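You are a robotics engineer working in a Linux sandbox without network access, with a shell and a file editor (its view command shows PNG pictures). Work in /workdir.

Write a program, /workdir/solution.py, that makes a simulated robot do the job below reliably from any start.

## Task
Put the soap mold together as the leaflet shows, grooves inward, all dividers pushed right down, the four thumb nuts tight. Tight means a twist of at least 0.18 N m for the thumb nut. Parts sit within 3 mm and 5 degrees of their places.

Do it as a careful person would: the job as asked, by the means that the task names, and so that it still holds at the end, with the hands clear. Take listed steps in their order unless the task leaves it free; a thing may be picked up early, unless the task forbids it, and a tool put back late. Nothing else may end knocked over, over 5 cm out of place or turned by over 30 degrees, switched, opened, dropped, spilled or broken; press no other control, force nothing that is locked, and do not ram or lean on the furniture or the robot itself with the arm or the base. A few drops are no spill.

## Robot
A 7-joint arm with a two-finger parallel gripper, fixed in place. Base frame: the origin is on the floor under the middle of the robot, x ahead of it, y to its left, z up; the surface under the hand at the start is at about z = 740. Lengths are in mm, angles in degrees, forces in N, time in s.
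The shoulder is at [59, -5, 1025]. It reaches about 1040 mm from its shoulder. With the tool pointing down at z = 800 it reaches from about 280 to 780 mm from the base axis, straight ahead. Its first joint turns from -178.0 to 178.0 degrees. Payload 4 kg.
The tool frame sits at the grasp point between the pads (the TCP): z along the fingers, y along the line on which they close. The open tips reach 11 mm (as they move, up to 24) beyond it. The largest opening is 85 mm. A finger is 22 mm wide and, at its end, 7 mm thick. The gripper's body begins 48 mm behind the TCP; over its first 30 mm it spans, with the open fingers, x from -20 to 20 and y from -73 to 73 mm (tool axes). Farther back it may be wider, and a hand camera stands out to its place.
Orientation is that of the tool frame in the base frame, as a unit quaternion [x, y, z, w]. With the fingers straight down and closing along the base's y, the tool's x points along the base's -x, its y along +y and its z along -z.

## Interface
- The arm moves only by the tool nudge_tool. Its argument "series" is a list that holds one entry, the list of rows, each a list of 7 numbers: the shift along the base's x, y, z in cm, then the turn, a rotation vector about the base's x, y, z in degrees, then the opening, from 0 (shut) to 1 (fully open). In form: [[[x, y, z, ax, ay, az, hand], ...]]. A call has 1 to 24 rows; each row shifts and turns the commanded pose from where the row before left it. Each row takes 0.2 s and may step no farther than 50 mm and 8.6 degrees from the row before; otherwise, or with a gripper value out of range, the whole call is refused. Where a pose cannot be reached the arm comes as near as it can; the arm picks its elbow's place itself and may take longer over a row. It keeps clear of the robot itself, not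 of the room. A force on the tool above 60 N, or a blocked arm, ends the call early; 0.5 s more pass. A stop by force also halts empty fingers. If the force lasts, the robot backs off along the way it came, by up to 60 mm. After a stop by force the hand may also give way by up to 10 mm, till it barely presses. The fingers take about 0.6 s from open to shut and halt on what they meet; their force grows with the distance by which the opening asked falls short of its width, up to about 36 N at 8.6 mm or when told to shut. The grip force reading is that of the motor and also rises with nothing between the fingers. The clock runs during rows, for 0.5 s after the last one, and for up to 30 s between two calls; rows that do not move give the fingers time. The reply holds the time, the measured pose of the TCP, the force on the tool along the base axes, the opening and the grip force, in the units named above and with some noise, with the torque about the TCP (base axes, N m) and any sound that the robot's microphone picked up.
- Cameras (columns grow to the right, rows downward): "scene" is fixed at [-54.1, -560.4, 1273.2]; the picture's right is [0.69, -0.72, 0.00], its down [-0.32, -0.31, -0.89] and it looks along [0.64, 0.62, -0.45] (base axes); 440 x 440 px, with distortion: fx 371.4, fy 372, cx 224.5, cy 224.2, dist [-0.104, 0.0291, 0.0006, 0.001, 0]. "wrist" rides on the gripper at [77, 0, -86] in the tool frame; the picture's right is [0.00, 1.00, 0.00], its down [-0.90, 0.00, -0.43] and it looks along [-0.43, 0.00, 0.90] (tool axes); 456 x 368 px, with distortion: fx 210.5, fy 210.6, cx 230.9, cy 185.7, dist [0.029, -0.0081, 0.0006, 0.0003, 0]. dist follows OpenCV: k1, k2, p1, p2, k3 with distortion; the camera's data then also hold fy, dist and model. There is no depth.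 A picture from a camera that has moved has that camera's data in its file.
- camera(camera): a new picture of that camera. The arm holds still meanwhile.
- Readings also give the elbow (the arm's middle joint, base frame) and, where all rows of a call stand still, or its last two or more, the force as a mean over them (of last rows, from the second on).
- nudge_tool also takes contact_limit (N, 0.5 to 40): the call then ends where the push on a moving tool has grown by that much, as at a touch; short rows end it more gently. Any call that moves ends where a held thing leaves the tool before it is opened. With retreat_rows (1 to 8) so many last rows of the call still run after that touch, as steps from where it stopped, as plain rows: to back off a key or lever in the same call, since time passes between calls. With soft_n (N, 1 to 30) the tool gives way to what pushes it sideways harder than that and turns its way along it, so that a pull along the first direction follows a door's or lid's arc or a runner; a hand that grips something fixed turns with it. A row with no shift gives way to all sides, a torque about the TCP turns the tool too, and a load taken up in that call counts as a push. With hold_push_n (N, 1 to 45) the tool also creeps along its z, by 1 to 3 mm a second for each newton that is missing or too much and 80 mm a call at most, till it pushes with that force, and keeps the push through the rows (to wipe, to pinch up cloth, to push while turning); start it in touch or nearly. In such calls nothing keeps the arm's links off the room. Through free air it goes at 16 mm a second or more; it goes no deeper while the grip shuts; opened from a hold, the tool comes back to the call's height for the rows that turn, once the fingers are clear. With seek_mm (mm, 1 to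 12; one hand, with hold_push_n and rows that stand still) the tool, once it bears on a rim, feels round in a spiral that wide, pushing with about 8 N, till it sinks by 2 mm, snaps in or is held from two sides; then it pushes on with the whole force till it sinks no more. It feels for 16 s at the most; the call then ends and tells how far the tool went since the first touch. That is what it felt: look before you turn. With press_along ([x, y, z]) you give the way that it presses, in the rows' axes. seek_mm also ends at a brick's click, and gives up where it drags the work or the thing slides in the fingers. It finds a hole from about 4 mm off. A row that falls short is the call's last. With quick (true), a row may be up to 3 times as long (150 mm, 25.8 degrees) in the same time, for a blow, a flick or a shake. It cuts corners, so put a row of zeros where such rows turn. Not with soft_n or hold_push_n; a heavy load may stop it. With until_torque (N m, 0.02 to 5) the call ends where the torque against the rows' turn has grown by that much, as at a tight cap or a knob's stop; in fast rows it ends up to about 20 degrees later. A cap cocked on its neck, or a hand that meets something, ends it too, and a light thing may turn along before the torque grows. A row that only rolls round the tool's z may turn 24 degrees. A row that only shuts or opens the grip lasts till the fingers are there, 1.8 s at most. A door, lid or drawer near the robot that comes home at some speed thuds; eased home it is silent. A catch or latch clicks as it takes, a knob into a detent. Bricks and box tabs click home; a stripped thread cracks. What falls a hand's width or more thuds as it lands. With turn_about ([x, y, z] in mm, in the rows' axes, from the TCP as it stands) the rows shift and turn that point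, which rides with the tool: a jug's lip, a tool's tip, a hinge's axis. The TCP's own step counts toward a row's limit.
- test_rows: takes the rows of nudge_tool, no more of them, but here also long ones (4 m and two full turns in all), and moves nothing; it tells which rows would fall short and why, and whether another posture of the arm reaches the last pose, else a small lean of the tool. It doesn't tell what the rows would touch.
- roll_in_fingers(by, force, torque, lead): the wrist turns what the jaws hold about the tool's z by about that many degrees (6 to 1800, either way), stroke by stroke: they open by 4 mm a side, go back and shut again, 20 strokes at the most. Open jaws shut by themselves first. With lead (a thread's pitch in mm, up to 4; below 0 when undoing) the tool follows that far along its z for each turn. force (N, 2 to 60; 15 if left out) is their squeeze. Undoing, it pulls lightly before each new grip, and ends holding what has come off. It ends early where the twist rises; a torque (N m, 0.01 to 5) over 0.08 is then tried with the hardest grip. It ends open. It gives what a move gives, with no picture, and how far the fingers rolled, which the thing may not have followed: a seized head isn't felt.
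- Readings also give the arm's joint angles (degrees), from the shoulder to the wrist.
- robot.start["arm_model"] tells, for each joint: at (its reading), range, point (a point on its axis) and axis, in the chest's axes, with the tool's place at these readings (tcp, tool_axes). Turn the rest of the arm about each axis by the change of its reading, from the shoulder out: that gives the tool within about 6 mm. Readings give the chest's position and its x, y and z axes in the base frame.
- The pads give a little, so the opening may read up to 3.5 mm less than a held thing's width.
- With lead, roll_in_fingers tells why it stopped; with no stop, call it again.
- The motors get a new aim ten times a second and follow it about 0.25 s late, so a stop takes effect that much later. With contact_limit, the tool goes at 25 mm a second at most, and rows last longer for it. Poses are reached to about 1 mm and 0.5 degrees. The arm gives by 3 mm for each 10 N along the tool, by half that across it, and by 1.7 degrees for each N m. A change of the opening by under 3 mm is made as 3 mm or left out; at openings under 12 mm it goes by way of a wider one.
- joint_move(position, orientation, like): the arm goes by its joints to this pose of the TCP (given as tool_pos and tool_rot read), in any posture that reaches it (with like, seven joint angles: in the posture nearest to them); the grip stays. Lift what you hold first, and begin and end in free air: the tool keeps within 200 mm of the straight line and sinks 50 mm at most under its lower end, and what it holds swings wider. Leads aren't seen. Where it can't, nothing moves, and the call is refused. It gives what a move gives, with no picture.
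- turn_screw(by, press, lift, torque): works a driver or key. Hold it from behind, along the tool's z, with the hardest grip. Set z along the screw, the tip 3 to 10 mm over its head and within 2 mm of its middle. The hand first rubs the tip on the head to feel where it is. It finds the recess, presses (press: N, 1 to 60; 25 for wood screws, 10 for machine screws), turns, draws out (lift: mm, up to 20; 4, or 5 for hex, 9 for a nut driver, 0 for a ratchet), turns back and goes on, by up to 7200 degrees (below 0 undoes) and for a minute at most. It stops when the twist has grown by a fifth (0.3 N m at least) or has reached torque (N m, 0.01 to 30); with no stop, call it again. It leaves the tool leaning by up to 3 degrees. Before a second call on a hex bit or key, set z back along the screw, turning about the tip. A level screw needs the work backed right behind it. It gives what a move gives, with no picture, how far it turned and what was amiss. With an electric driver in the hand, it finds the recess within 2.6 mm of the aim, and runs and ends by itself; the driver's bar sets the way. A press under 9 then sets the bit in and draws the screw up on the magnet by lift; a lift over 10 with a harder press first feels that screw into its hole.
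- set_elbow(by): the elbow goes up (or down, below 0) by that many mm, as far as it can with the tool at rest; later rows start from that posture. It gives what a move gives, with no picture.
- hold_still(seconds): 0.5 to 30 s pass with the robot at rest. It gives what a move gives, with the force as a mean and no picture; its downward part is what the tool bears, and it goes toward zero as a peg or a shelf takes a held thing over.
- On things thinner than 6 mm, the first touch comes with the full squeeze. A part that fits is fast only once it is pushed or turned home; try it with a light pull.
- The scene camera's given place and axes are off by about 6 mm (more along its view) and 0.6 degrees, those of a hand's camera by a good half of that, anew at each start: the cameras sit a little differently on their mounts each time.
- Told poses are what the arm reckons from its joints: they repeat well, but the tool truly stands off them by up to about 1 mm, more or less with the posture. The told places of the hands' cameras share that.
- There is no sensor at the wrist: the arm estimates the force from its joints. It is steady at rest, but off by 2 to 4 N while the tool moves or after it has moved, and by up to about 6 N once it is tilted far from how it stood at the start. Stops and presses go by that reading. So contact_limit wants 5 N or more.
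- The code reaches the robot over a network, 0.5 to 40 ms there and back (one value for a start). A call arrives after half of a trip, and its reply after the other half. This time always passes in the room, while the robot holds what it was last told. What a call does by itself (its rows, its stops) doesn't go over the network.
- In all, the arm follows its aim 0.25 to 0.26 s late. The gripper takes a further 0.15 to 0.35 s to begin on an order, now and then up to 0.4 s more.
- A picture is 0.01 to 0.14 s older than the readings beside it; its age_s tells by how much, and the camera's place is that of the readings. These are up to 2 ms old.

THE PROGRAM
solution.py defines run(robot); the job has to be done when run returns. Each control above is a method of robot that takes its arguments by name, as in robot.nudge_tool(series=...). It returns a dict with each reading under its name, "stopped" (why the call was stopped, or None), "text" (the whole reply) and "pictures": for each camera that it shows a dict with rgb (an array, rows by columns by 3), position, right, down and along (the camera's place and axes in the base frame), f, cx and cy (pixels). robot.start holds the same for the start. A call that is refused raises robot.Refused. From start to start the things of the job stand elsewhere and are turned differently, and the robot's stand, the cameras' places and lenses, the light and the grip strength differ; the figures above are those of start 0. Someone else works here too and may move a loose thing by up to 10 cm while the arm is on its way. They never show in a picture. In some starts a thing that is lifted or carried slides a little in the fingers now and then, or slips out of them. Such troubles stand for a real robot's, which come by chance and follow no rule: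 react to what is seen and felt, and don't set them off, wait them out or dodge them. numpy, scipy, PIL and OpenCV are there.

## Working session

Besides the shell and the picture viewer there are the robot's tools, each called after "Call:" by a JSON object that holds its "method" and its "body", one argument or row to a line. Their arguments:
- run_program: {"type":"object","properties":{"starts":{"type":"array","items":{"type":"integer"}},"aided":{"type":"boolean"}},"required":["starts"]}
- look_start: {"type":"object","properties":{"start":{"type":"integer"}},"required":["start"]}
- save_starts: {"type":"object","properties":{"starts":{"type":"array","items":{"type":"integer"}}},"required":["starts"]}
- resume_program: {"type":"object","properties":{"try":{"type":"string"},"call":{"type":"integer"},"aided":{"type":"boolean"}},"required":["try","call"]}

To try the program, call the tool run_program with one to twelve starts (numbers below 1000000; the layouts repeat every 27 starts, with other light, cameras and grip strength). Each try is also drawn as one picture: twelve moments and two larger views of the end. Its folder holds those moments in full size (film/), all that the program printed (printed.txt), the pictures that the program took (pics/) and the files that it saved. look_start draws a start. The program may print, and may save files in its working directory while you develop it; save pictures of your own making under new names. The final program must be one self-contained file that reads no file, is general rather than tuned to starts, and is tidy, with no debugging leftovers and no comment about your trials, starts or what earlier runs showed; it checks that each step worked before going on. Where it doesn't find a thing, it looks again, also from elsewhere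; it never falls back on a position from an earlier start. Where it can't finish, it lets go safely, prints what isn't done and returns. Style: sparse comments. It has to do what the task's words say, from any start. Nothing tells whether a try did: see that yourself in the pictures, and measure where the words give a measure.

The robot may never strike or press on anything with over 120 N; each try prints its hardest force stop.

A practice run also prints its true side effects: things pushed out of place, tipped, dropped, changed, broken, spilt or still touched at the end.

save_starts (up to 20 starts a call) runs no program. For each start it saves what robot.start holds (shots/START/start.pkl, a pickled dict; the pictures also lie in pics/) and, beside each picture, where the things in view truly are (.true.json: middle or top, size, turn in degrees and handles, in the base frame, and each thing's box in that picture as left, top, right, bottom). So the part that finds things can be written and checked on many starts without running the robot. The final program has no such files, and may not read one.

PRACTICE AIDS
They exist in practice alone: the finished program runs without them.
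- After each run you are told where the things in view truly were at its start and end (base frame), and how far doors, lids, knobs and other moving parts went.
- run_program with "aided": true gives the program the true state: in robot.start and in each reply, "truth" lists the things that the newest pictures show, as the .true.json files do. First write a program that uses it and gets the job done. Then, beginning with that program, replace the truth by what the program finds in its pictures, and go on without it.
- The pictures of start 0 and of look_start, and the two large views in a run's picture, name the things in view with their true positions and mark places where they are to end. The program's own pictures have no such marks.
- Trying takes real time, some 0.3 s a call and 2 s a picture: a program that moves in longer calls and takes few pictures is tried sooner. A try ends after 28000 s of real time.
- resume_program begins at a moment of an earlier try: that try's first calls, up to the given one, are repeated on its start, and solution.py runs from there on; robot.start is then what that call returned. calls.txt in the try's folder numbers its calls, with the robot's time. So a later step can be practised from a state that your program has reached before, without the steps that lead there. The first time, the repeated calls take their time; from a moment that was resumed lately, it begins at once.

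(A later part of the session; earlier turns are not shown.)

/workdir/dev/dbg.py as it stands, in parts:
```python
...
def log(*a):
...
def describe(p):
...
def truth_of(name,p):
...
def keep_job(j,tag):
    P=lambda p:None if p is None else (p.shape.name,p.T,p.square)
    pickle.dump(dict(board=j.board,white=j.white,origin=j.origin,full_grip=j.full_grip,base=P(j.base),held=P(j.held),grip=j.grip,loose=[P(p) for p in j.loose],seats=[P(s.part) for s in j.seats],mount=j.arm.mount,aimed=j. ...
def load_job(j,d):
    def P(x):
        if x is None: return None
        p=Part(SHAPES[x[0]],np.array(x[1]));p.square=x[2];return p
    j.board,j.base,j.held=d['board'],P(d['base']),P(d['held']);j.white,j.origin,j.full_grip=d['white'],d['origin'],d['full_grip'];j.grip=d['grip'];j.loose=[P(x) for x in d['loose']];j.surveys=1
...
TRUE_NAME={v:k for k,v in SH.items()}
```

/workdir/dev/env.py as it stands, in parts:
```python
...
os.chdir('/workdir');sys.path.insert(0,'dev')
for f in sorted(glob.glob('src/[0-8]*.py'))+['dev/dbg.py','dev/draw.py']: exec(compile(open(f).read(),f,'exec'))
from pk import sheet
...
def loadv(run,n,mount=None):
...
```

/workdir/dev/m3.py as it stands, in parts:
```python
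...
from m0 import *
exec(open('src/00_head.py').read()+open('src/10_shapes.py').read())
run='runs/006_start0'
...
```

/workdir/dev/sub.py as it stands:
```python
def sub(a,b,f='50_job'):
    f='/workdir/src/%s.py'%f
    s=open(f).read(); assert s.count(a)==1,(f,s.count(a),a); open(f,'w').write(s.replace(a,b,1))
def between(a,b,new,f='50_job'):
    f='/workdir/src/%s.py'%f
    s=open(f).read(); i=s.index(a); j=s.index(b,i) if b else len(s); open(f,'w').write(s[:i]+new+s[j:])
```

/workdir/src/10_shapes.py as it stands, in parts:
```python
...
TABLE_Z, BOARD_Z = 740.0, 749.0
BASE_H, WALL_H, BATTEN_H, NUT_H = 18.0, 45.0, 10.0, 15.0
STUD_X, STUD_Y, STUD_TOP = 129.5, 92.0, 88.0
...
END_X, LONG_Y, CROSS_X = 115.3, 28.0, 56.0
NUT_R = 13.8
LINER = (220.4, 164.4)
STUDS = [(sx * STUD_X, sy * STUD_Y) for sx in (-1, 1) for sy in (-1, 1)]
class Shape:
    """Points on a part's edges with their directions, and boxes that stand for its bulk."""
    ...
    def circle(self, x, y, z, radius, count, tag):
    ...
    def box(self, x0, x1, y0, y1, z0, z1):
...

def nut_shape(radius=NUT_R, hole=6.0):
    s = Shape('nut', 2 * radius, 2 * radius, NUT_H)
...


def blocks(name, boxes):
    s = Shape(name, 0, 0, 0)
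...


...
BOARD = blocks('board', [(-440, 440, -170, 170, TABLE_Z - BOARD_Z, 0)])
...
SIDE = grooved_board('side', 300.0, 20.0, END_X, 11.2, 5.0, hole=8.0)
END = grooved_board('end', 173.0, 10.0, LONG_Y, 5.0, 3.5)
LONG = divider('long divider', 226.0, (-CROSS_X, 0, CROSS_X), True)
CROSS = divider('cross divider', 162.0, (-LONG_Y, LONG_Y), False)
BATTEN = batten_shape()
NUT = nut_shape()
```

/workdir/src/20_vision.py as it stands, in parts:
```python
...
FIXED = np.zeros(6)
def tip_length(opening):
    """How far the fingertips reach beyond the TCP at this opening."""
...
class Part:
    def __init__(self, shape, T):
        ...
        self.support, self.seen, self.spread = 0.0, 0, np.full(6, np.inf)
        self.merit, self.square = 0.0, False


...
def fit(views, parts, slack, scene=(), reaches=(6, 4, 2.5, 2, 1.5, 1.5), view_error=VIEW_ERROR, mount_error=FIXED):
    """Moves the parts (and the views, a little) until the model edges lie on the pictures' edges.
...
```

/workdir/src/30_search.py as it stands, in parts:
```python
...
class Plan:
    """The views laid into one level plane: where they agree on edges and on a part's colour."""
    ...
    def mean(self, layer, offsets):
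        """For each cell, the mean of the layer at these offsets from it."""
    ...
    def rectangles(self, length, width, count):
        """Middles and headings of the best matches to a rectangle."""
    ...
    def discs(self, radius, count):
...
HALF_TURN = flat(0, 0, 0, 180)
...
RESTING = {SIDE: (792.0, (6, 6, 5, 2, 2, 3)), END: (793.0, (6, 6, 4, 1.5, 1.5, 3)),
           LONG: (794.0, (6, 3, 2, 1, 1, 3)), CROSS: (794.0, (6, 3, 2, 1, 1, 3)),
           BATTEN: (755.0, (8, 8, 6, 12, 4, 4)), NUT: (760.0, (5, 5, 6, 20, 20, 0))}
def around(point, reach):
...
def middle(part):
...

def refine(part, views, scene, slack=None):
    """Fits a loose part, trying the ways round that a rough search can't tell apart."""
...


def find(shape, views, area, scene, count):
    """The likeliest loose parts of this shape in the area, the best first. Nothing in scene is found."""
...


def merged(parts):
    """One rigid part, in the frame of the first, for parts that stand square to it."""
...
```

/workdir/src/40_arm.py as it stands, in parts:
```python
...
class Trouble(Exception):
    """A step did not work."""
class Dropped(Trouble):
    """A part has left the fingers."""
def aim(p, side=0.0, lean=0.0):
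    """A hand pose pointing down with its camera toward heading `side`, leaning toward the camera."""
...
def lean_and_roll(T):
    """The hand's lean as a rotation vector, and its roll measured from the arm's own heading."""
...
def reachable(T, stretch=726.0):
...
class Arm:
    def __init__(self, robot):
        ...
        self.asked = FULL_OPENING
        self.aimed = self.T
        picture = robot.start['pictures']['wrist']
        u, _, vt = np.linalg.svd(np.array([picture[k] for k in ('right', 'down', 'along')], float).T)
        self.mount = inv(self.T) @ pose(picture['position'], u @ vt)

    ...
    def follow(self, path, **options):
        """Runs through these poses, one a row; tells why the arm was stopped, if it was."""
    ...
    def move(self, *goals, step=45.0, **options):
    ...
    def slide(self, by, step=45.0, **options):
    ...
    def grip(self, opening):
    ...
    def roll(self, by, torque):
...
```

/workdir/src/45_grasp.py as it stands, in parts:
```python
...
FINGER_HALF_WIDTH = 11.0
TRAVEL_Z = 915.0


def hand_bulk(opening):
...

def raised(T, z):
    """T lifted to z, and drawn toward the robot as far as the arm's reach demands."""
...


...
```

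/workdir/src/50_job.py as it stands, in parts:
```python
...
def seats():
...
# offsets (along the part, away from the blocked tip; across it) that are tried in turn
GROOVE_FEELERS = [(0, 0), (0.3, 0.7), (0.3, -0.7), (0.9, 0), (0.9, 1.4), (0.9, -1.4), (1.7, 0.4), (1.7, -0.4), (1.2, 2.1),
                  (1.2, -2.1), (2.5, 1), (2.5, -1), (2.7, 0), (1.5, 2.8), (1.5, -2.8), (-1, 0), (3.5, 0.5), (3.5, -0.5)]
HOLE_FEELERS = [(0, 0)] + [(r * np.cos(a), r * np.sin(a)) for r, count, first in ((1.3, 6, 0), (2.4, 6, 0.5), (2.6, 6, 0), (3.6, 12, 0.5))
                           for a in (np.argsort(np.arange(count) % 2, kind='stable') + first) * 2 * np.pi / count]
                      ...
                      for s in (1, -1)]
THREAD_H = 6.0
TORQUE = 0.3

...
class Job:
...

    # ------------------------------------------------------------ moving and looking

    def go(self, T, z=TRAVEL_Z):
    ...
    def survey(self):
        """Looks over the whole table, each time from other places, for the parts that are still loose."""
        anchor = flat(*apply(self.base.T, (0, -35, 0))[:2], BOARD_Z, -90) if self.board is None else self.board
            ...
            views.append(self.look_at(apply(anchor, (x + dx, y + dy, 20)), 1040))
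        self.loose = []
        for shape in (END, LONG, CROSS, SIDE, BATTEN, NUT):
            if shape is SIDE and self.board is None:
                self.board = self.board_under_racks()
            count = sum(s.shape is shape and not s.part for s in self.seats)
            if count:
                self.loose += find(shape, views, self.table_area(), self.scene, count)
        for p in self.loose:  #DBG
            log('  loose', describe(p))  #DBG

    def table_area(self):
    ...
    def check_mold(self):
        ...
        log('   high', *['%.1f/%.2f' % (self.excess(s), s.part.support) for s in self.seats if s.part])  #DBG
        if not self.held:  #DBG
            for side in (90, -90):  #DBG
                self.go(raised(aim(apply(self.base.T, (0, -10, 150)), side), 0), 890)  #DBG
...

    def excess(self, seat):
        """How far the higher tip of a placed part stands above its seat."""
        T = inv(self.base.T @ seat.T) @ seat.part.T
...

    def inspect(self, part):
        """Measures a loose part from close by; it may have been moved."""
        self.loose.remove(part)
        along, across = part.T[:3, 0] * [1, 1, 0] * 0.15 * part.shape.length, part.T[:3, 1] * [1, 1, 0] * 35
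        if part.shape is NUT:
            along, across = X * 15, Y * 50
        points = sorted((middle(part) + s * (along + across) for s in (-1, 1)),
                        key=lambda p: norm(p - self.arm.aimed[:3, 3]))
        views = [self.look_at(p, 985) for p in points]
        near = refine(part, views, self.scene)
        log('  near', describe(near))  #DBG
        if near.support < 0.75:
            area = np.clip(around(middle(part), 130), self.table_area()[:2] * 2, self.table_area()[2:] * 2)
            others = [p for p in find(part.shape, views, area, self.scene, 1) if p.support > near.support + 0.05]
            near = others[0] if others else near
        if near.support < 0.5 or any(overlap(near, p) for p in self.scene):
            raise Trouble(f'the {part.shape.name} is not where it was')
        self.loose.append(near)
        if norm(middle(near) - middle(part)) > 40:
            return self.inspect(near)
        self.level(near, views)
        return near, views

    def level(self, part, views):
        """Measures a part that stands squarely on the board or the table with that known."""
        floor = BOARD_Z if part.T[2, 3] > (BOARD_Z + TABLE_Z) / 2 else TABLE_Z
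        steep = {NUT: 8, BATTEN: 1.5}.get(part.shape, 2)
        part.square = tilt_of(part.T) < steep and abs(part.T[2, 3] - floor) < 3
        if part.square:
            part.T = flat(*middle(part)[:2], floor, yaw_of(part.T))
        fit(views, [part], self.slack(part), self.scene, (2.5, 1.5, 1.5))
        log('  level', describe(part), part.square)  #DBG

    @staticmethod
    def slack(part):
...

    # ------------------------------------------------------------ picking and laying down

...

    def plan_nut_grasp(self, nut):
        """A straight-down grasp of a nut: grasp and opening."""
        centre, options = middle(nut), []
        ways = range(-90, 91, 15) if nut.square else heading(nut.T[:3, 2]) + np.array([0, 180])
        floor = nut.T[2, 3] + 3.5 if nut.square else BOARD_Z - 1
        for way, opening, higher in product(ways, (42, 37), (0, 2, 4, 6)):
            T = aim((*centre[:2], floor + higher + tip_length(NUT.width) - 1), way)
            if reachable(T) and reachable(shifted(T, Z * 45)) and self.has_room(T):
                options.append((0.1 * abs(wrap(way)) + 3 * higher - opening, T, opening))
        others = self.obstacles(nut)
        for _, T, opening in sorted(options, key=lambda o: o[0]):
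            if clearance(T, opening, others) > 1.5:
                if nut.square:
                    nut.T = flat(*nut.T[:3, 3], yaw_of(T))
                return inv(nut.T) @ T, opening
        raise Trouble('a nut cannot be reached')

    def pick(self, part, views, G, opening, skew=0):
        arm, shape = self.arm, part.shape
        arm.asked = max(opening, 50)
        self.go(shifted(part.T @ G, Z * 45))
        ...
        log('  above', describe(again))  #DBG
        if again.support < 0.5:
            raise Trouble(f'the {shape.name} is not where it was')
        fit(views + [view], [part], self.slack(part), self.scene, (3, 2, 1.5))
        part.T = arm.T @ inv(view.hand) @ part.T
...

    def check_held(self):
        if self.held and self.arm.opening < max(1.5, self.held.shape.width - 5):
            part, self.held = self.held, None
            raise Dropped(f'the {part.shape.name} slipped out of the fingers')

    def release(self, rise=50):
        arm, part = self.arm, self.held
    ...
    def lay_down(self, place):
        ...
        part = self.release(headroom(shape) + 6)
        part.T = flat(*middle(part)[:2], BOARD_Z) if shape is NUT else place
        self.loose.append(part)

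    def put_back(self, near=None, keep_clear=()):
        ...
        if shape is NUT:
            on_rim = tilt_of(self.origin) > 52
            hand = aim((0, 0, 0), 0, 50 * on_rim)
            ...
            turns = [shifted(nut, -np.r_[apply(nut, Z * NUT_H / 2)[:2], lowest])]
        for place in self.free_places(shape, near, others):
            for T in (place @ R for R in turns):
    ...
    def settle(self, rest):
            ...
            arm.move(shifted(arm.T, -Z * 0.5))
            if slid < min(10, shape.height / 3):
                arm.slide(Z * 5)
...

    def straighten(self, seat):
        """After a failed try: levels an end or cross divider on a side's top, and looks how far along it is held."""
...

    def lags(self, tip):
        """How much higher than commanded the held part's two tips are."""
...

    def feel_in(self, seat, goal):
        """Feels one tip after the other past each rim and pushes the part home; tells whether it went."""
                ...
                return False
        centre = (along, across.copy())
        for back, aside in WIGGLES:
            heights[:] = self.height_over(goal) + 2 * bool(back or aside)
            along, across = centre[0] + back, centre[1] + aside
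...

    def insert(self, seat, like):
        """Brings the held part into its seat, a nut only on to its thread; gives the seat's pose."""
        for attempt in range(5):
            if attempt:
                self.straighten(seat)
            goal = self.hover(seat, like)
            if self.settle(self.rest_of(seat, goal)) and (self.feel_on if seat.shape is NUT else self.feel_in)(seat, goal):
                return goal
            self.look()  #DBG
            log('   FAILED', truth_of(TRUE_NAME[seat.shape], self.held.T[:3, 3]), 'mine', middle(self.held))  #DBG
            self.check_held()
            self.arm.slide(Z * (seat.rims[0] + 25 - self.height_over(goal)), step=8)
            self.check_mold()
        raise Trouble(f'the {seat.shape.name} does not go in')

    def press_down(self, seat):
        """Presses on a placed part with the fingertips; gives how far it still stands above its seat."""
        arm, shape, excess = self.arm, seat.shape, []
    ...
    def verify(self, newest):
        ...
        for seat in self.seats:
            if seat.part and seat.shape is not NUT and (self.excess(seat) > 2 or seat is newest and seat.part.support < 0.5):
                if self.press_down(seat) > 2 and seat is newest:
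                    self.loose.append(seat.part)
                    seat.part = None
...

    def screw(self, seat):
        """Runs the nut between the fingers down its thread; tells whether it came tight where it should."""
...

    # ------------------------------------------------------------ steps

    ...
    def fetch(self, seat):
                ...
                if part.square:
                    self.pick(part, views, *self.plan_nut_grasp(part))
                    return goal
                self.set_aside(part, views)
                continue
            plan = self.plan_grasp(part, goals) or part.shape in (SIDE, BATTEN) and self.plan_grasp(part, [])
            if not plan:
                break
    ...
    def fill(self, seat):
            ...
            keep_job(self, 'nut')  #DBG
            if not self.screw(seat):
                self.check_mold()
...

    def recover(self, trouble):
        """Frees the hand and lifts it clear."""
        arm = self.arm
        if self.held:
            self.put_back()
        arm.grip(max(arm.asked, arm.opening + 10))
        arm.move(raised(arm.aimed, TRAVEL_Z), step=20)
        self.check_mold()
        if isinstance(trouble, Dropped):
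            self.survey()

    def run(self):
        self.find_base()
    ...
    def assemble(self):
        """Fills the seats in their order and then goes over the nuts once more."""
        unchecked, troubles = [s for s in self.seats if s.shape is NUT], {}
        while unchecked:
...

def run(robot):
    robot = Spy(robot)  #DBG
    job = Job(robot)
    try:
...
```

```bash
cd /workdir && cp -r src src_014
python3 - <<'E'
import sys; sys.path.insert(0,'dev')
from sub import sub,between
sub("NUT_R = 13.8\n","NUT_R, COLLAR_R, COLLAR_H = 13.7, 7.8, 4.2\n",'10_shapes')
between("def nut_shape(","def blocks(",'''def nut_shape(hole=3.0):
    s = Shape('nut', 2 * NUT_R, 2 * NUT_R, NUT_H)
    for z, radius in ((0, hole), (0, COLLAR_R), (COLLAR_H, COLLAR_R), (COLLAR_H, NUT_R), (NUT_H, NUT_R), (NUT_H, hole)):
        s.circle(0, 0, z, radius, 6 + int(2 * radius), 'rim')
    s.barrels = [(0, 0, NUT_R, COLLAR_H + 1.5, NUT_H - 1.5)]
    for a in np.radians([15, 30, 45, 60, 75]):
        for radius, z0, z1 in ((COLLAR_R, 0, COLLAR_H + 0.2), (NUT_R, COLLAR_H, NUT_H)):
            s.box(-radius * np.cos(a), radius * np.cos(a), -radius * np.sin(a), radius * np.sin(a), z0, z1)
    return s


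''','10_shapes')
between("def refine(","def find(",'''def refine(part, views, scene):
    """Fits a loose part, trying the ways round that a rough search can't tell apart."""
    shape, tries = part.shape, []

    def attempt(T):
        tries.append(Part(shape, T))
        fit(views, tries[-1:], RESTING[shape][1], scene, (4, 2.5, 1.5, 1.5), FIXED)
        return max(tries, key=lambda p: p.support)

    best = attempt(part.T)
    if shape in (SIDE, END):
        best = attempt(part.T @ HALF_TURN)
    if shape is NUT:
        centre = np.r_[middle(part)[:2], min(middle(part)[2], middle(best)[2]) + 1]
        for tilt, ways in ((0, [0]), (30, range(0, 360, 90)), (90, range(0, 360, 60))):
            for way in ways if best.support < 0.8 else ():
                best = attempt(pose(centre, turn(Z * way) @ turn(Y * tilt)) @ flat(0, 0, -NUT_H / 2))
        for z in (NUT_H, NUT_H + COLLAR_H):
            best = attempt(best.T @ pose((0, 0, z), turn(X * 180)))
    return best


''','30_search')
E
cat > dev/t16.py <<'E'
# nut refine test on inspect views of runs
exec(open('/workdir/dev/env.py').read())
import re
rng=np.random.default_rng(0)
for r in sorted(glob.glob('runs/014_*')):
    L=open(r+'/log.txt').read().split('\n');k=0
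    for i,l in enumerate(L):
        if ' near nut' in l:
            k+=1
            if k>5: break
            ns=[int(re.search(r'view (\d+)',x)[1]) for x in L[i-2:i]];V=[loadv(r,n) for n in ns]
            p=np.array(re.search(r'\[([^\]]*)\]',l)[1].split(),float)
            T=[t for v in V for t in v.truth if t['name']=='thumb nut' and norm(np.array(t['centre'][:2])-p[:2])<150]
            for c,t in {tuple(t['centre']):t for t in T}.items():
                t0=time.time();q=refine(Part(NUT,flat(c[0]+rng.normal()*1.5,c[1]+rng.normal()*1.5,745)),V,[])
                f=Part(NUT,q.T@pose((0,0,NUT_H+2),turn(X*180)));fit(V,[f],RESTING[NUT][1],[],(4,2.5,1.5,1.5),FIXED)
                print(r[-7:],ns,c,'tilt',t['tilt'],'| fit d',(middle(q)-c).round(1),'tilt %d sup %.2f/%d flipped %.2f'%(tilt_of(q.T),q.support,q.seen,f.support),'%.1fs'%(time.time()-t0))
E
python3 dev/t16.py
```

```text
start10 [21, 22] (487.0, 224.0, 753.0) tilt 90 | fit d [ 0.2  0.6 -0.1] tilt 88 sup 0.94/125 flipped 0.60 0.3s
start10 [21, 22] (530.0, 136.0, 756.0) tilt 0 | fit d [ 0.7  0.2 -0.2] tilt 2 sup 0.97/86 flipped 0.56 0.1s
start10 [21, 22] (518.0, 61.0, 756.0) tilt 0 | fit d [0.2 0.3 0.2] tilt 0 sup 0.99/104 flipped 0.66 0.1s
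start10 [21, 22] (541.0, 10.0, 756.0) tilt 0 | fit d [ 0.7 -0.9 -0.2] tilt 0 sup 0.99/126 flipped 0.68 0.1s
start10 [24, 25] (518.0, 61.0, 756.0) tilt 0 | fit d [0.2 0.5 1.2] tilt 3 sup 0.99/88 flipped 0.63 0.1s
start10 [24, 25] (541.0, 10.0, 756.0) tilt 0 | fit d [0.6 0.  1.4] tilt 2 sup 0.96/104 flipped 0.66 0.1s
start10 [27, 28] (541.0, 10.0, 756.0) tilt 0 | fit d [ 0.7 -0.3 -0.7] tilt 4 sup 0.93/89 flipped 0.55 0.2s
start10 [145, 146] (540.0, 434.0, 756.0) tilt 0 | fit d [0.2 0.8 1.1] tilt 5 sup 0.87/89 flipped 0.52 0.1s
start22 [104, 105] (379.0, 213.0, 753.0) tilt 90 | fit d [-0.2  0.1  0.4] tilt 87 sup 0.68/107 flipped 0.80 0.3s
start22 [104, 105] (405.0, 107.0, 756.0) tilt 0 | fit d [0.8 0.2 1.2] tilt 1 sup 0.91/112 flipped 0.63 0.2s
start22 [107, 108] (436.0, 215.0, 756.0) tilt 180 | fit d [ 0.6  0.6 -4.4] tilt 4 sup 0.84/87 flipped 0.82 0.1s
start22 [107, 108] (405.0, 107.0, 756.0) tilt 0 | fit d [1.1 0.3 1.1] tilt 5 sup 0.91/63 flipped 0.60 0.1s
start22 [107, 108] (462.0, 70.0, 756.0) tilt 0 | fit d [1.  0.1 1. ] tilt 0 sup 0.94/132 flipped 0.63 0.1s
start22 [114, 115] (436.0, 215.0, 756.0) tilt 180 | fit d [0.4 0.1 0.5] tilt 178 sup 0.85/122 flipped 0.83 0.1s
start22 [114, 115] (405.0, 107.0, 756.0) tilt 0 | fit d [ 0.6 -0.   1.8] tilt 2 sup 0.93/74 flipped 0.66 0.1s
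start22 [114, 115] (462.0, 70.0, 756.0) tilt 0 | fit d [ 1.2 -2.2 -4.8] tilt 20 sup 0.58/102 flipped 0.42 0.3s
start22 [121, 122] (436.0, 215.0, 756.0) tilt 180 | fit d [0.3 0.3 1.7] tilt 178 sup 0.86/123 flipped 0.80 0.1s
start22 [121, 122] (405.0, 107.0, 756.0) tilt 0 | fit d [0.7 0.7 2.7] tilt 1 sup 0.90/75 flipped 0.64 0.1s
start22 [121, 122] (462.0, 70.0, 756.0) tilt 0 | fit d [0.3 0.8 2.5] tilt 0 sup 0.90/122 flipped 0.67 0.1s
start22 [124, 125] (434.0, 214.0, 756.0) tilt 180 | fit d [0.1 0.4 1.1] tilt 179 sup 0.87/124 flipped 0.83 0.1s
start22 [124, 125] (405.0, 107.0, 756.0) tilt 0 | fit d [-2.1  3.6  1.9] tilt 97 sup 0.49/95 flipped 0.43 0.2s
start22 [124, 125] (462.0, 70.0, 756.0) tilt 0 | fit d [0.9 0.2 1.3] tilt 1 sup 0.95/134 flipped 0.66 0.2s
_start6 [21, 22] (481.0, 202.0, 756.0) tilt 0 | fit d [ 0.4 -0.1 -5.6] tilt 2 sup 0.51/94 flipped 0.39 0.3s
_start6 [21, 22] (465.0, 139.0, 756.0) tilt 0 | fit d [1.3 2.3 2.1] tilt 20 sup 0.57/112 flipped 0.50 0.3s
_start6 [21, 22] (525.0, 118.0, 756.0) tilt 0 | fit d [-1.6  0.8  2.8] tilt 4 sup 0.75/85 flipped 0.51 0.3s
_start6 [24, 25] (466.0, 259.0, 756.0) tilt 0 | fit d [-0.3  0.4  1.1] tilt 1 sup 0.81/108 flipped 0.49 0.2s
_start6 [24, 25] (481.0, 202.0, 756.0) tilt 0 | fit d [-0.7  0.   1.6] tilt 1 sup 0.78/100 flipped 0.54 0.3s
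_start6 [24, 25] (465.0, 139.0, 756.0) tilt 0 | fit d [-1.2  0.4  1.3] tilt 3 sup 0.83/98 flipped 0.59 0.1s
_start6 [27, 28] (466.0, 259.0, 756.0) tilt 0 | fit d [-0.5  0.3  1.4] tilt 1 sup 0.98/94 flipped 0.55 0.1s
_start6 [27, 28] (465.0, 139.0, 756.0) tilt 0 | fit d [-1.   0.2  1.5] tilt 0 sup 0.98/115 flipped 0.69 0.1s
_start6 [160, 161] (487.0, 515.0, 756.0) tilt 0 | fit d [ 0.3 -0.1  0.5] tilt 2 sup 0.89/77 flipped 0.54 0.1s
_start7 [21, 22] (490.0, 231.0, 756.0) tilt 0 | fit d [-0.9  0.9  2.8] tilt 165 sup 0.65/156 flipped 0.94 0.3s
_start7 [21, 22] (516.0, 172.0, 756.0) tilt 0 | fit d [-1.7 -0.3  1.3] tilt 3 sup 0.85/106 flipped 0.63 0.1s
_start7 [21, 22] (506.0, 111.0, 756.0) tilt 0 | fit d [-0.7  0.5  0.4] tilt 7 sup 0.81/86 flipped 0.51 0.2s
_start7 [24, 25] (490.0, 231.0, 756.0) tilt 0 | fit d [ -0.9  -0.4 -11.4] tilt 2 sup 0.70/106 flipped 0.55 0.3s
_start7 [24, 25] (516.0, 172.0, 756.0) tilt 0 | fit d [-0.7 -0.3 -0.3] tilt 2 sup 0.79/82 flipped 0.56 0.3s
_start7 [27, 28] (435.0, 363.0, 750.0) tilt 17 | fit d [-1.1 -0.1 -1. ] tilt 15 sup 0.85/135 flipped 0.63 0.2s
_start7 [27, 28] (490.0, 231.0, 756.0) tilt 0 | fit d [-1.  -0.3 -0. ] tilt 1 sup 0.86/88 flipped 0.61 0.1s
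```

```bash
cd /workdir && python3 - <<'E'
import sys; sys.path.insert(0,'dev')
from sub import sub,between
between("def refine(","def merged(",'''def nut_rests(nut, floor):
    """The ways in which a nut may lie about here: pose, slack, and whether that is square to the floor."""
    x, y, z = middle(nut)

    def lying(height, way, tilt):
        return pose((x, y, height), turn(Z * way) @ turn(Y * tilt)) @ flat(0, 0, -NUT_H / 2)

    level = floor((x, y))
    return ([(lying(level + NUT_H / 2, 0, tilt), (4, 4, 0.2, 0.3, 0.3, 0), True) for tilt in (0, 180)]
            + [(lying(level + NUT_R - 0.3, way, 90), (0.3, 4, 4, 20, 1, 0), True) for way in range(0, 360, 45)]
            + [(nut.T, RESTING[NUT][1], False)]
            + [(lying(BOARD_Z + 3, way, tilt), RESTING[NUT][1], False) for tilt in (25, 155) for way in range(0, 360, 90)])


def refine(part, views, scene, floor):
    """Fits a loose part, trying the ways round that a rough search can't tell apart."""
    shape, tries = part.shape, []
    starts = [(part.T @ R, RESTING[shape][1], False) for R in [pose(), HALF_TURN][:1 + (shape in (SIDE, END))]]
    for T, slack, square in nut_rests(part, floor) if shape is NUT else starts:
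        tries.append(Part(shape, T))
        tries[-1].square = square
        fit(views, tries[-1:], slack, scene, (4, 2.5, 1.5, 1.5), FIXED)
        if square and tries[-1].support > 0.88:
            break
    return max(tries, key=lambda p: p.support + 0.08 * p.square)


def find(shape, views, area, scene, floor, count):
    """The likeliest loose parts of this shape in the area, the best first. Nothing in scene is found."""
    z = RESTING[shape][0]
    plan = Plan(views, shape, z, area)
    known = sum(p.shape is shape for p in scene)
    guesses = (plan.discs(NUT_R, count + known + 4) if shape is NUT
               else plan.rectangles(shape.length, shape.width, count + known + 3))
    found = []
    guesses = [Part(shape, flat(x, y, z - shape.height, yaw)) for x, y, yaw in guesses]
    for rank, part in enumerate(g for g in guesses if not any(overlap(g, p) for p in scene)):
        part = refine(part, views, scene + [p for p in found if not overlap(part, p)], floor)
        part.merit = part.support - rank * (0.1 if shape is NUT else 0.02)
        log('    cand', describe(part))  #DBG
        if part.support > 0.4 and part.seen > 25 and not any(overlap(part, p) for p in scene):
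            rivals = [p for p in found if overlap(part, p)]
            if all(part.merit > p.merit for p in rivals):
                found = [p for p in found if p not in rivals] + [part]
    return sorted(found, key=lambda p: -p.merit)[:count]


''','30_search')
s=open('dev/t16.py').read()
s=s.replace("V,[])\n","V,[],lambda xy:749 if c[2]>755 else 740)\n").replace("flipped %.2f'%(tilt_of(q.T),q.support,q.seen,f.support)","sq %d'%(tilt_of(q.T),q.support,q.seen,q.square)")
open('dev/t16.py','w').write(s)
E
python3 dev/t16.py
```

```text
start10 [21, 22] (487.0, 224.0, 753.0) tilt 90 | fit d [0.3 0.3 0.4] tilt 89 sup 0.96/113 sq 1 0.2s
start10 [21, 22] (530.0, 136.0, 756.0) tilt 0 | fit d [0.8 0.  0.3] tilt 0 sup 0.97/90 sq 1 0.0s
start10 [21, 22] (518.0, 61.0, 756.0) tilt 0 | fit d [0.2 0.4 0.4] tilt 0 sup 0.99/104 sq 1 0.0s
start10 [21, 22] (541.0, 10.0, 756.0) tilt 0 | fit d [ 0.6 -0.5  0.4] tilt 0 sup 0.97/126 sq 1 0.0s
start10 [24, 25] (518.0, 61.0, 756.0) tilt 0 | fit d [0.6 0.4 0.6] tilt 0 sup 0.99/81 sq 1 0.0s
start10 [24, 25] (541.0, 10.0, 756.0) tilt 0 | fit d [ 0.8 -0.3  0.7] tilt 0 sup 0.98/114 sq 1 0.0s
start10 [27, 28] (541.0, 10.0, 756.0) tilt 0 | fit d [ 0.7 -0.2 -0.9] tilt 4 sup 0.91/87 sq 0 0.4s
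start10 [145, 146] (540.0, 434.0, 756.0) tilt 0 | fit d [0.3 0.7 0.6] tilt 0 sup 0.86/90 sq 1 0.4s
start22 [104, 105] (379.0, 213.0, 753.0) tilt 90 | fit d [0.5 0.  0.4] tilt 89 sup 0.74/83 sq 1 0.4s
start22 [104, 105] (405.0, 107.0, 756.0) tilt 0 | fit d [ 1.  -0.2  0.6] tilt 0 sup 0.92/114 sq 1 0.0s
start22 [107, 108] (436.0, 215.0, 756.0) tilt 180 | fit d [0.6 0.5 0.5] tilt 179 sup 0.84/121 sq 1 0.4s
start22 [107, 108] (405.0, 107.0, 756.0) tilt 0 | fit d [0.9 0.1 0.5] tilt 0 sup 0.92/59 sq 1 0.0s
start22 [107, 108] (462.0, 70.0, 756.0) tilt 0 | fit d [ 1.1 -0.1  0.6] tilt 0 sup 0.93/131 sq 1 0.0s
start22 [114, 115] (436.0, 215.0, 756.0) tilt 180 | fit d [0.4 0.1 0.5] tilt 179 sup 0.87/122 sq 1 0.4s
start22 [114, 115] (405.0, 107.0, 756.0) tilt 0 | fit d [ 0.6 -0.7  0.6] tilt 0 sup 0.99/69 sq 1 0.0s
start22 [114, 115] (462.0, 70.0, 756.0) tilt 0 | fit d [ 0.7 -0.7  0.6] tilt 0 sup 0.94/133 sq 1 0.0s
start22 [121, 122] (436.0, 215.0, 756.0) tilt 180 | fit d [0.3 0.4 0.7] tilt 179 sup 0.86/119 sq 1 0.4s
start22 [121, 122] (405.0, 107.0, 756.0) tilt 0 | fit d [ 0.6 -0.8  0.6] tilt 0 sup 0.91/75 sq 1 0.0s
start22 [121, 122] (462.0, 70.0, 756.0) tilt 0 | fit d [ 0.9 -0.7  0.6] tilt 0 sup 0.85/131 sq 1 0.4s
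start22 [124, 125] (434.0, 214.0, 756.0) tilt 180 | fit d [0.2 0.4 0.6] tilt 179 sup 0.87/121 sq 1 0.4s
start22 [124, 125] (405.0, 107.0, 756.0) tilt 0 | fit d [0.7 0.2 1.8] tilt 0 sup 0.92/73 sq 0 0.4s
start22 [124, 125] (462.0, 70.0, 756.0) tilt 0 | fit d [ 1.1 -0.3  0.7] tilt 0 sup 0.92/134 sq 1 0.0s
_start6 [21, 22] (481.0, 202.0, 756.0) tilt 0 | fit d [0.6 1.8 0.5] tilt 0 sup 0.76/95 sq 1 0.4s
_start6 [21, 22] (465.0, 139.0, 756.0) tilt 0 | fit d [0.3 1.6 0.5] tilt 0 sup 0.67/80 sq 1 0.4s
_start6 [21, 22] (525.0, 118.0, 756.0) tilt 0 | fit d [-1.5  0.5  1.9] tilt 3 sup 0.79/86 sq 0 0.4s
_start6 [24, 25] (466.0, 259.0, 756.0) tilt 0 | fit d [-0.   0.6  0.5] tilt 0 sup 0.77/107 sq 1 0.4s
_start6 [24, 25] (481.0, 202.0, 756.0) tilt 0 | fit d [ 0.4 -0.3  1.5] tilt 16 sup 0.83/85 sq 0 0.4s
_start6 [24, 25] (465.0, 139.0, 756.0) tilt 0 | fit d [-1.5  0.1  0.5] tilt 0 sup 0.79/90 sq 1 0.4s
_start6 [27, 28] (466.0, 259.0, 756.0) tilt 0 | fit d [-0.2  0.3  0.6] tilt 0 sup 0.91/85 sq 1 0.0s
_start6 [27, 28] (465.0, 139.0, 756.0) tilt 0 | fit d [-0.9 -0.2  0.7] tilt 0 sup 0.98/120 sq 1 0.0s
_start6 [160, 161] (487.0, 515.0, 756.0) tilt 0 | fit d [ 0.2 -0.1  0.5] tilt 0 sup 0.90/85 sq 1 0.0s
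_start7 [21, 22] (490.0, 231.0, 756.0) tilt 0 | fit d [-1.1 -0.1  0.5] tilt 0 sup 0.94/110 sq 1 0.0s
_start7 [21, 22] (516.0, 172.0, 756.0) tilt 0 | fit d [-1.2  0.   0.5] tilt 0 sup 0.82/101 sq 1 0.4s
_start7 [21, 22] (506.0, 111.0, 756.0) tilt 0 | fit d [-1.   0.   0.5] tilt 0 sup 0.79/90 sq 1 0.4s
_start7 [24, 25] (490.0, 231.0, 756.0) tilt 0 | fit d [-1.  -0.4  0.4] tilt 0 sup 0.90/108 sq 1 0.0s
_start7 [24, 25] (516.0, 172.0, 756.0) tilt 0 | fit d [-0.9 -0.5  0.4] tilt 0 sup 0.79/91 sq 1 0.4s
_start7 [27, 28] (435.0, 363.0, 750.0) tilt 17 | fit d [-1.2 -0.1 -1. ] tilt 15 sup 0.83/137 sq 0 0.4s
_start7 [27, 28] (490.0, 231.0, 756.0) tilt 0 | fit d [-1.  -0.3  0.5] tilt 0 sup 0.80/83 sq 1 0.4s
```

```bash
cd /workdir && python3 - <<'E'
import sys; sys.path.insert(0,'dev')
from sub import sub,between
# ---- vision: slack instead of square
sub("        self.merit, self.square = 0.0, False\n","        self.merit, self.slack = 0.0, FIXED\n",'20_vision')
sub("""        tries[-1].square = square
        fit(views, tries[-1:], slack, scene, (4, 2.5, 1.5, 1.5), FIXED)
        if square and tries[-1].support > 0.88:
            break
    return max(tries, key=lambda p: p.support + 0.08 * p.square)""","""        fit(views, tries[-1:], slack, scene, (4, 2.5, 1.5, 1.5), FIXED)
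        tries[-1].slack, tries[-1].merit = slack, tries[-1].support + 0.11 * square
        if tries[-1].merit > 1:
            break
    return max(tries, key=lambda p: p.merit)""",'30_search')
# ---- arm
sub("""                self.aimed = self.T
                return self.reading['stopped']""","""                self.aimed = self.T
                if 'left the tool' in self.reading['stopped']:
                    raise Dropped('a part slipped out of the fingers')
                return self.reading['stopped']""",'40_arm')
# ---- grasps
sub("def raised(T, z):",'''def nut_grasp(nut, way, lean, depth):
    """The hand around a nut's head, with the lowest fingertip corner `depth` under the head's middle."""
    a, sign = np.radians(abs(lean)) + 1e-6, np.copysign(1, lean)
    ahead = sign * (min(5 / np.tan(a), 2 * FINGER_HALF_WIDTH * np.cos(a)) - 5 * np.tan(a)) / 2
    corner = apply(nut.T, Z * (COLLAR_H + NUT_H) / 2) - turn(Z * way) @ (ahead, 0, depth)
    return aim(corner, way, lean) @ flat(sign * FINGER_HALF_WIDTH, 0, 1 - tip_length(NUT.width))


def unrest(grip, lean):
    """How far from upright a held nut comes to lie if let go with this lean; on its rim is halfway."""
    tilt = tilt_of(aim((0, 0, 0), 0, lean) @ grip)
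    return (tilt if tilt < 58 else 100 + abs(tilt - 92)) + 0.2 * abs(lean)


def raised(T, z):''','45_grasp')
sub("TRAVEL_Z = 915.0\n","TRAVEL_Z = 915.0\nNUT_LEANS = (0, 15, 30, 45, 55, -15, -28)\n",'45_grasp')
# ---- job
sub("THREAD_H = 6.0\n","""# heights over a rim, and offsets, through which a tip is swung until it drops in
SWING = [(2, 0, 0), (2, 0, 0), (-1.2, 0, 0), (-1.7, 0.7, 1.3), (-2, -0.7, 1.3), (-2.3, -0.7, -1.3), (-2.6, 0.7, -1.3),
         (-2.9, 0, 0), (-3.3, 0, 0)]
THREAD_H = 6.0
""")
sub("""    # ------------------------------------------------------------ moving and looking
""",'''    def floor(self, xy):
        """The height of the table, the board or the mold at this place."""
        tops = [TABLE_Z]
        for part in [Part(BOARD, self.board), self.base] + self.placed:
            local, boxes = apply(inv(part.T), (*xy, 0))[:2], part.shape.boxes
            tops += list(part.T[2, 3] + boxes[((boxes[:, 0, :2] < local) & (local < boxes[:, 1, :2])).all(1), 1, 2])
        return max(tops)

    # ------------------------------------------------------------ moving and looking
''')
between("        self.loose = []\n        for shape in (END","        for p in self.loose:  #DBG",'''        for shape in (END, LONG, CROSS, SIDE, BATTEN, NUT):
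            if shape is SIDE and self.board is None:
                self.board = self.board_under_racks()
                if self.board is None:
                    return
            count = sum(s.shape is shape and not s.part for s in self.seats) - sum(p.shape is shape for p in self.loose)
            if count > 0:
                self.loose += find(shape, views, self.table_area(), self.scene, self.floor, count)
''')
sub('for the parts that are still loose."""','for the parts that are missing."""')
between("        if not self.held:  #DBG\n            for side in (90","\n    def excess","")
between("    def inspect(self, part):","    # ------------------------------------------------------------ picking",'''    def inspect(self, part):
        """Measures a loose part from close by; it may have been moved."""
        self.loose.remove(part)
        shape, area = part.shape, self.table_area()
        for eye_z in (985, 985, 1060, 985):
            along, across = part.T[:3, 0] * [1, 1, 0] * 0.15 * shape.length, part.T[:3, 1] * [1, 1, 0] * 35
            if shape is NUT:
                along, across = X * 15, Y * 50
            points = [middle(part) + s * (along + across) for s in (-1, 1)]
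            views = [self.look_at(p, eye_z) for p in sorted(points, key=lambda p: norm(p - self.arm.aimed[:3, 3]))]
            near = refine(part, views, self.scene, self.floor)
            log('  near', describe(near))  #DBG
            if near.support < 0.75:
                others = find(shape, views, np.clip(around(middle(part), 140), area[:2] * 2, area[2:] * 2),
                              self.scene, self.floor, 1)
                near = others[0] if others and others[0].support > near.support + 0.05 else near
            if near.support > 0.4 and not any(overlap(near, p) for p in self.scene):
                settled, part = norm(middle(near) - middle(part)) < 40 and eye_z < 1000, near
                if settled and part.support > 0.52:
                    self.loose.append(part)
                    self.level(part, views)
                    return part, views
        raise Trouble(f'the {shape.name} is not where it was')

    def level(self, part, views):
        """Measures a part that stands squarely on the board or the table with that known."""
        floor = self.floor(middle(part)[:2])
        if tilt_of(part.T) < {NUT: 8, BATTEN: 1.5}.get(part.shape, 2) and abs(part.T[2, 3] - floor) < 3.5:
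            part.T = flat(*middle(part)[:2], floor, yaw_of(part.T))
            part.slack = (4, 4, 0.3, 0.05, 0.05, 2 * (part.shape is not NUT))
        fit(views, [part], part.slack, self.scene, (2.5, 1.5, 1.5))
        log('  level', describe(part), part.slack[2])  #DBG

''')
between("    def plan_nut_grasp(","    def pick(",'''    def plan_nut_grasp(self, nut):
        """A grasp from which the nut can be turned upright, or halfway there: grasp and opening."""
        axis, options = nut.T[:3, 2], []
        ways = range(-90, 91, 15) if abs(axis[2]) > 0.99 else heading(axis) + np.array([0, 180])
        for way, lean in product(ways, NUT_LEANS):
            cost = min(unrest(inv(aim((0, 0, 0), way, lean)) @ nut.T, then) for then in NUT_LEANS) + 0.8 * abs(lean)
            for opening, depth in product((42, 37), (9, 6, 4.5, 3, 1.5)):
                T = nut_grasp(nut, way, lean, depth)
                if reachable(T) and reachable(shifted(T, Z * 45)) and self.has_room(T):
                    options.append((cost + 0.1 * abs(wrap(way)) + 3 * abs(depth - 6 - abs(lean) / 15) - opening, T, opening))
        others = self.obstacles(nut)
        for _, T, opening in sorted(options, key=lambda o: o[0]):
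            if clearance(T, opening, others) > 1.7:
                along = unit(np.cross(T[:3, 1], axis))
                nut.T = pose(nut.T[:3, 3], np.c_[along, np.cross(axis, along), axis])
                nut.slack = nut.slack if axis[2] > 0.99 else (2, 2, 2, 2, 2, 0)
                return inv(nut.T) @ T, opening
        raise Trouble('a nut cannot be reached')

''')
sub("fit(views + [view], [part], self.slack(part),","fit(views + [view], [part], part.slack,")
sub("        if again.support < 0.5:\n","        if again.support < min(0.5, 0.6 * part.support):\n")
between("    def check_held(self):","    def release(",'''    def check_held(self):
        if self.held and self.arm.opening < max(1.5, self.held.shape.width - 5):
            raise Dropped('a part slipped out of the fingers')

''')
between("            on_rim = tilt_of(self.origin) > 52","        for place in self.free_places(shape",'''            hand = aim((0, 0, 0), 0, min(NUT_LEANS, key=lambda lean: unrest(self.grip, lean)))
            nut = hand @ self.grip
            lowest = min(apply(nut, NUT.points)[:, 2].min(),
                         apply(hand, [(x, 0, tip_length(NUT.width)) for x in (-11, 11)])[:, 2].min() - 1)
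            nut = shifted(nut, -np.r_[apply(nut, Z * NUT_H / 2)[:2], lowest])
            turns = [flat(0, 0, 0, way) @ nut for way in (0, 40, -40)]
            log('  lay nut', tilt_of(nut), tilt_of(hand))  #DBG
''')
sub("        part.T = flat(*middle(part)[:2], BOARD_Z) if shape is NUT else place\n","        part.T = place\n")
sub("""            if slid < min(10, shape.height / 3):""","""            if -3.5 < slid < min(10, shape.height / 3):""")
between("    def straighten(self, seat):","    def lags(",'''    def straighten(self):
        """Levels the held part lengthwise on the near side's top."""
        rests = [self.base.T @ flat(0, -STUD_Y, BASE_H + WALL_H, yaw) for yaw in (0, 180)]
        rest = min(rests, key=lambda T: abs(lean_and_roll(T @ inv(self.grip))[1]))
        self.go(shifted(rest, Z * headroom(self.held.shape)) @ inv(self.grip))
        return self.settle(rest)

''')
between("    def feel_in(self","        centre = (along, across.copy())",'''    def feel_in(self, seat, goal, first):
        """Feels one tip after the other past each rim and pushes the part home; tells whether it went."""
        arm, tip = self.arm, seat.tip
        along, across, heights = 0.0, np.zeros(2), np.full(2, seat.rims[0] + 4.0)

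        def hand(dx=0.0, dy=0.0):
            slope = np.degrees(np.array([0, heights[1] - heights[0], across[0] - across[1]]) / (2 * tip))
            return goal @ pose((along + dx, across.mean() + dy, heights.mean()), turn(slope)) @ inv(self.grip)

        def passes(i, rim, path):
            for moves in (SWING, [(-min(6.0, rim - 1), 0, 0)]):
                for height, dx, dy in moves:
                    heights[i] = rim + height
                    path.append(hand(dx, dy))
                arm.follow(path)
                path, lag = [], self.lags(tip)[i]
                log('    feel', rim, i, height, np.array([along, across[i]]), 'lag', self.lags(tip), 'F', arm.force)  #DBG
                if lag > 1.6:
                    lever_arm, yielded = (1 - 2 * i) * tip - self.pinch()[0], max(0.0, -height - lag - 0.6)
                    self.pivot(-np.degrees(0.7 * yielded * lever_arm / max(abs(lever_arm), tip) ** 2))
                    return False
            return True

        arm.move(shifted(arm.aimed, Z * max(0.0, hand()[2, 3] - arm.aimed[2, 3])), hand(), step=15)
        for rim in seat.rims:
            heights[:] = rim + 2.5
            if arm.move(hand(), step=5, contact_limit=10):
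                return False
            for i in (first, 1 - first):
                away = 2 * i - 1
                centre = (along + seat.lead * away * (1 + (i != first)), across[i])
                for back, aside in GROOVE_FEELERS if seat.lead else HOLE_FEELERS:
                    heights[i] = rim + 2
                    lifted = hand()
                    along, across[i] = centre[0] + back * away, centre[1] + aside
                    if passes(i, rim, [lifted]):
                        break
                else:
                    return False
            along -= seat.lead * away
            heights[:] = max(rim - 9, 1)
            arm.follow([hand()])
            heights[:] = max(rim - 12, 1)
            arm.follow([hand()])
            log('    step %.1f' % heights[0], 'lag', self.lags(tip), 'F', arm.force)  #DBG
            if self.lags(tip).max() > 2.6:
                return False
''')
sub("        for back, aside in WIGGLES:\n","        for back, aside in WIGGLES if seat.shape is CROSS else WIGGLES[:4]:\n")
between("GROOVE_FEELERS = ","HOLE_FEELERS =",'''GROOVE_FEELERS = [(0, 0), (0.8, 0.5), (0.8, -0.5), (1.8, 0), (1, 2), (1, -2), (2.8, 0.5), (2.2, -2), (2.2, 2), (-1, 0), (3.8, 0)]
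''')
between("    def insert(self","    def press_down(",'''    def insert(self, seat, like):
        """Brings the held part into its seat, a nut only on to its thread; gives the seat's pose."""
        for attempt in range(4):
            level = attempt > 0 and seat.shape in (END, CROSS) and self.straighten()
            goal = self.hover(seat, like)
            first = (attempt + ((goal @ inv(self.grip))[:3, 0] @ goal[:3, 0] < 0)) % 2
            if level or self.settle(self.rest_of(seat, goal)):
                if self.feel_on(seat, goal) if seat.shape is NUT else self.feel_in(seat, goal, int(first)):
                    return goal
            self.look()  #DBG
            log('   FAILED', truth_of(TRUE_NAME[seat.shape], self.held.T[:3, 3]), 'mine', middle(self.held))  #DBG
            self.check_held()
            self.arm.slide(Z * (seat.rims[0] + 25 - self.height_over(goal)), step=8)
            self.check_mold()
        raise Trouble(f'the {seat.shape.name} does not go in')

''')
sub("""            if seat.part and seat.shape is not NUT and (self.excess(seat) > 2 or seat is newest and seat.part.support < 0.5):
""","""            if seat.part and seat.shape is not NUT and (
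                    self.excess(seat) > 2 or seat.part.support < 0.5 if seat is newest else self.excess(seat) > 3.5):
""")
between("    def screw(self","    # ------------------------------------------------------------ steps",'''    def screw(self, seat, height):
        """Runs the nut between the fingers down from this height; tells whether it came tight at the bottom."""
        arm, tight = self.arm, False
        while height > -2 and not tight:
            rolled, tight = arm.roll(720, TORQUE)
            height -= max(rolled, 36) / 360
            if arm.reading['stopped']:
                break
            arm.slide(Z * (self.nut_hand(seat, max(0.0, height)) - arm.aimed)[2, 3])
        log('  screwed', height, tight)  #DBG
        arm.move(raised(arm.aimed, arm.aimed[2, 3] + 40), step=20)
        return tight and height < 1.5

    def tighten(self, seat):
        """Feels whether a nut is on its stud, right down and tight, and makes it so."""
        arm = self.arm
        for attempt in range(4):
            height = max(0.0, self.press_down(seat))
            arm.asked = NUT.width + 14
            T = self.nut_hand(seat, height)
            self.go(shifted(T, Z * 25), 890)
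            if arm.move(T, step=8, contact_limit=10):
                raise Trouble('the fingers met something beside a nut')
            arm.grip(0)
            if arm.opening < NUT.width - 6:
                seat.part = None
                raise Dropped('a nut is not on its stud')
            if attempt > 1 and height > 2:
                height -= arm.roll(-432, 2 * TORQUE)[0] / 360
            if self.screw(seat, height):
                return
        raise Trouble('a nut does not come tight')

''')
sub("""                if part.square:
                    self.pick(part, views, *self.plan_nut_grasp(part))
                    return goal
                self.set_aside(part, views)
                continue
""","""                self.pick(part, views, *self.plan_nut_grasp(part))
                if unrest(self.grip, 0) < 2.5:
                    return goal
                self.put_back()
                continue
""")
sub("            if not self.screw(seat):","            if not self.screw(seat, THREAD_H):")
between("    def recover(self","    def run(self)",'''    def recover(self, trouble):
        """Frees the hand and lifts it clear."""
        arm = self.arm
        if isinstance(trouble, Dropped):
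            self.held = None
        if self.held:
            self.put_back()
        arm.grip(max(arm.asked, arm.opening + 10))
        arm.move(raised(arm.aimed, TRAVEL_Z), step=20)
        self.check_mold()

''')
between("        unchecked, troubles = [s","\n\ndef run(robot)",'''        unchecked, troubles, trouble = [s for s in self.seats if s.shape is NUT], {}, None
        while unchecked:
            seat = next((s for s in self.seats if not s.part), unchecked[0])
            log('=== seat', self.seats.index(seat), seat.shape.name, 'call', self.arm.robot.calls)  #DBG
            keep_job(self, '%d_%d' % (self.seats.index(seat), self.arm.robot.calls))  #DBG
            try:
                if trouble:
                    self.recover(trouble)
                    trouble = None
                if seat.part:
                    self.bring_near()
                    self.tighten(seat)
                    self.check_mold()
                    unchecked.remove(seat)
                else:
                    self.fill(seat)
            except Trouble as error:
                log('RETRY', error)  #DBG
                trouble, troubles[seat] = error, troubles.get(seat, 0) + 1
                if troubles[seat] > 6:
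                    raise
''')
s=open('dev/dbg.py').read().replace("p.T,p.square)","p.T,p.slack)").replace("p.square=x[2]","p.slack=x[2]");open('dev/dbg.py','w').write(s)
E
grep -n "square" src/*.py | head; sed -n '/def lay_down/,/def pull_needed/p' src/50_job.py
```

```text
src/30_search.py:111:    """The ways in which a nut may lie about here: pose, slack, and whether that is square to the floor."""
src/30_search.py:128:    for T, slack, square in nut_rests(part, floor) if shape is NUT else starts:
src/30_search.py:131:        tries[-1].slack, tries[-1].merit = slack, tries[-1].support + 0.11 * square
src/30_search.py:158:    """One rigid part, in the frame of the first, for parts that stand square to it."""
src/50_job.py:271:        """Measures a part that stands squarely on the board or the table with that known."""
src/50_job.py:356:        # the pads square the part and set it in the middle; only along it and in height is it as it was seen
    def lay_down(self, place):
        """Lowers the held part on to a place; a rack's slot is felt for."""
        arm, shape = self.arm, self.held.shape
        self.go(shifted(place, Z * headroom(shape)) @ inv(self.grip))
        for aside in (0, 0.8, -0.8, 1.6, -1.6, 0) if shape.name in RACK_SLOTS else (0,):
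            T = place @ flat(0, aside, 0) @ inv(self.grip)
            arm.move(shifted(T, Z * (arm.aimed[2, 3] + 3 * bool(aside) - T[2, 3])))
            arm.move(shifted(T, -Z * 4), step=5, contact_limit=7)
            if arm.T[2, 3] < T[2, 3] + 6:
                break
        rep(arm, '  laid down', T)  #DBG
        part = self.release(headroom(shape) + 6)
        part.T = place
        self.loose.append(part)

    def put_back(self, near=None, keep_clear=()):
        """Frees the hand: the held part goes back to its rack, or on to a free place."""
        shape, near = self.held.shape, self.origin[:3, 3] if near is None else near
        if shape.name in RACK_SLOTS:
            return self.lay_down(self.origin)
        turns, others = [pose(), HALF_TURN], self.obstacles() + list(keep_clear)
        if shape is NUT:
            hand = aim((0, 0, 0), 0, min(NUT_LEANS, key=lambda lean: unrest(self.grip, lean)))
            nut = hand @ self.grip
            lowest = min(apply(nut, NUT.points)[:, 2].min(),
                         apply(hand, [(x, 0, tip_length(NUT.width)) for x in (-11, 11)])[:, 2].min() - 1)
            nut = shifted(nut, -np.r_[apply(nut, Z * NUT_H / 2)[:2], lowest])
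            turns = [flat(0, 0, 0, way) @ nut for way in (0, 40, -40)]
            log('  lay nut', tilt_of(nut), tilt_of(hand))  #DBG
        for place in self.free_places(shape, near, others):
            for T in (place @ R for R in turns):
                hand = T @ inv(self.grip)
                if (all(reachable(shifted(hand, Z * z), 705) for z in (0, 110))
                        and clearance(shifted(hand, Z * 4), shape.width + 12, others) > 3):
                    return self.lay_down(T)
        self.lay_down(self.origin)

    def set_aside(self, nut, views, keep_clear=()):
        """Lays a nut flat on a free place."""
        self.pick(nut, views, *self.plan_nut_grasp(nut))
        self.put_back(None, keep_clear)

    def pull_needed(self):
```

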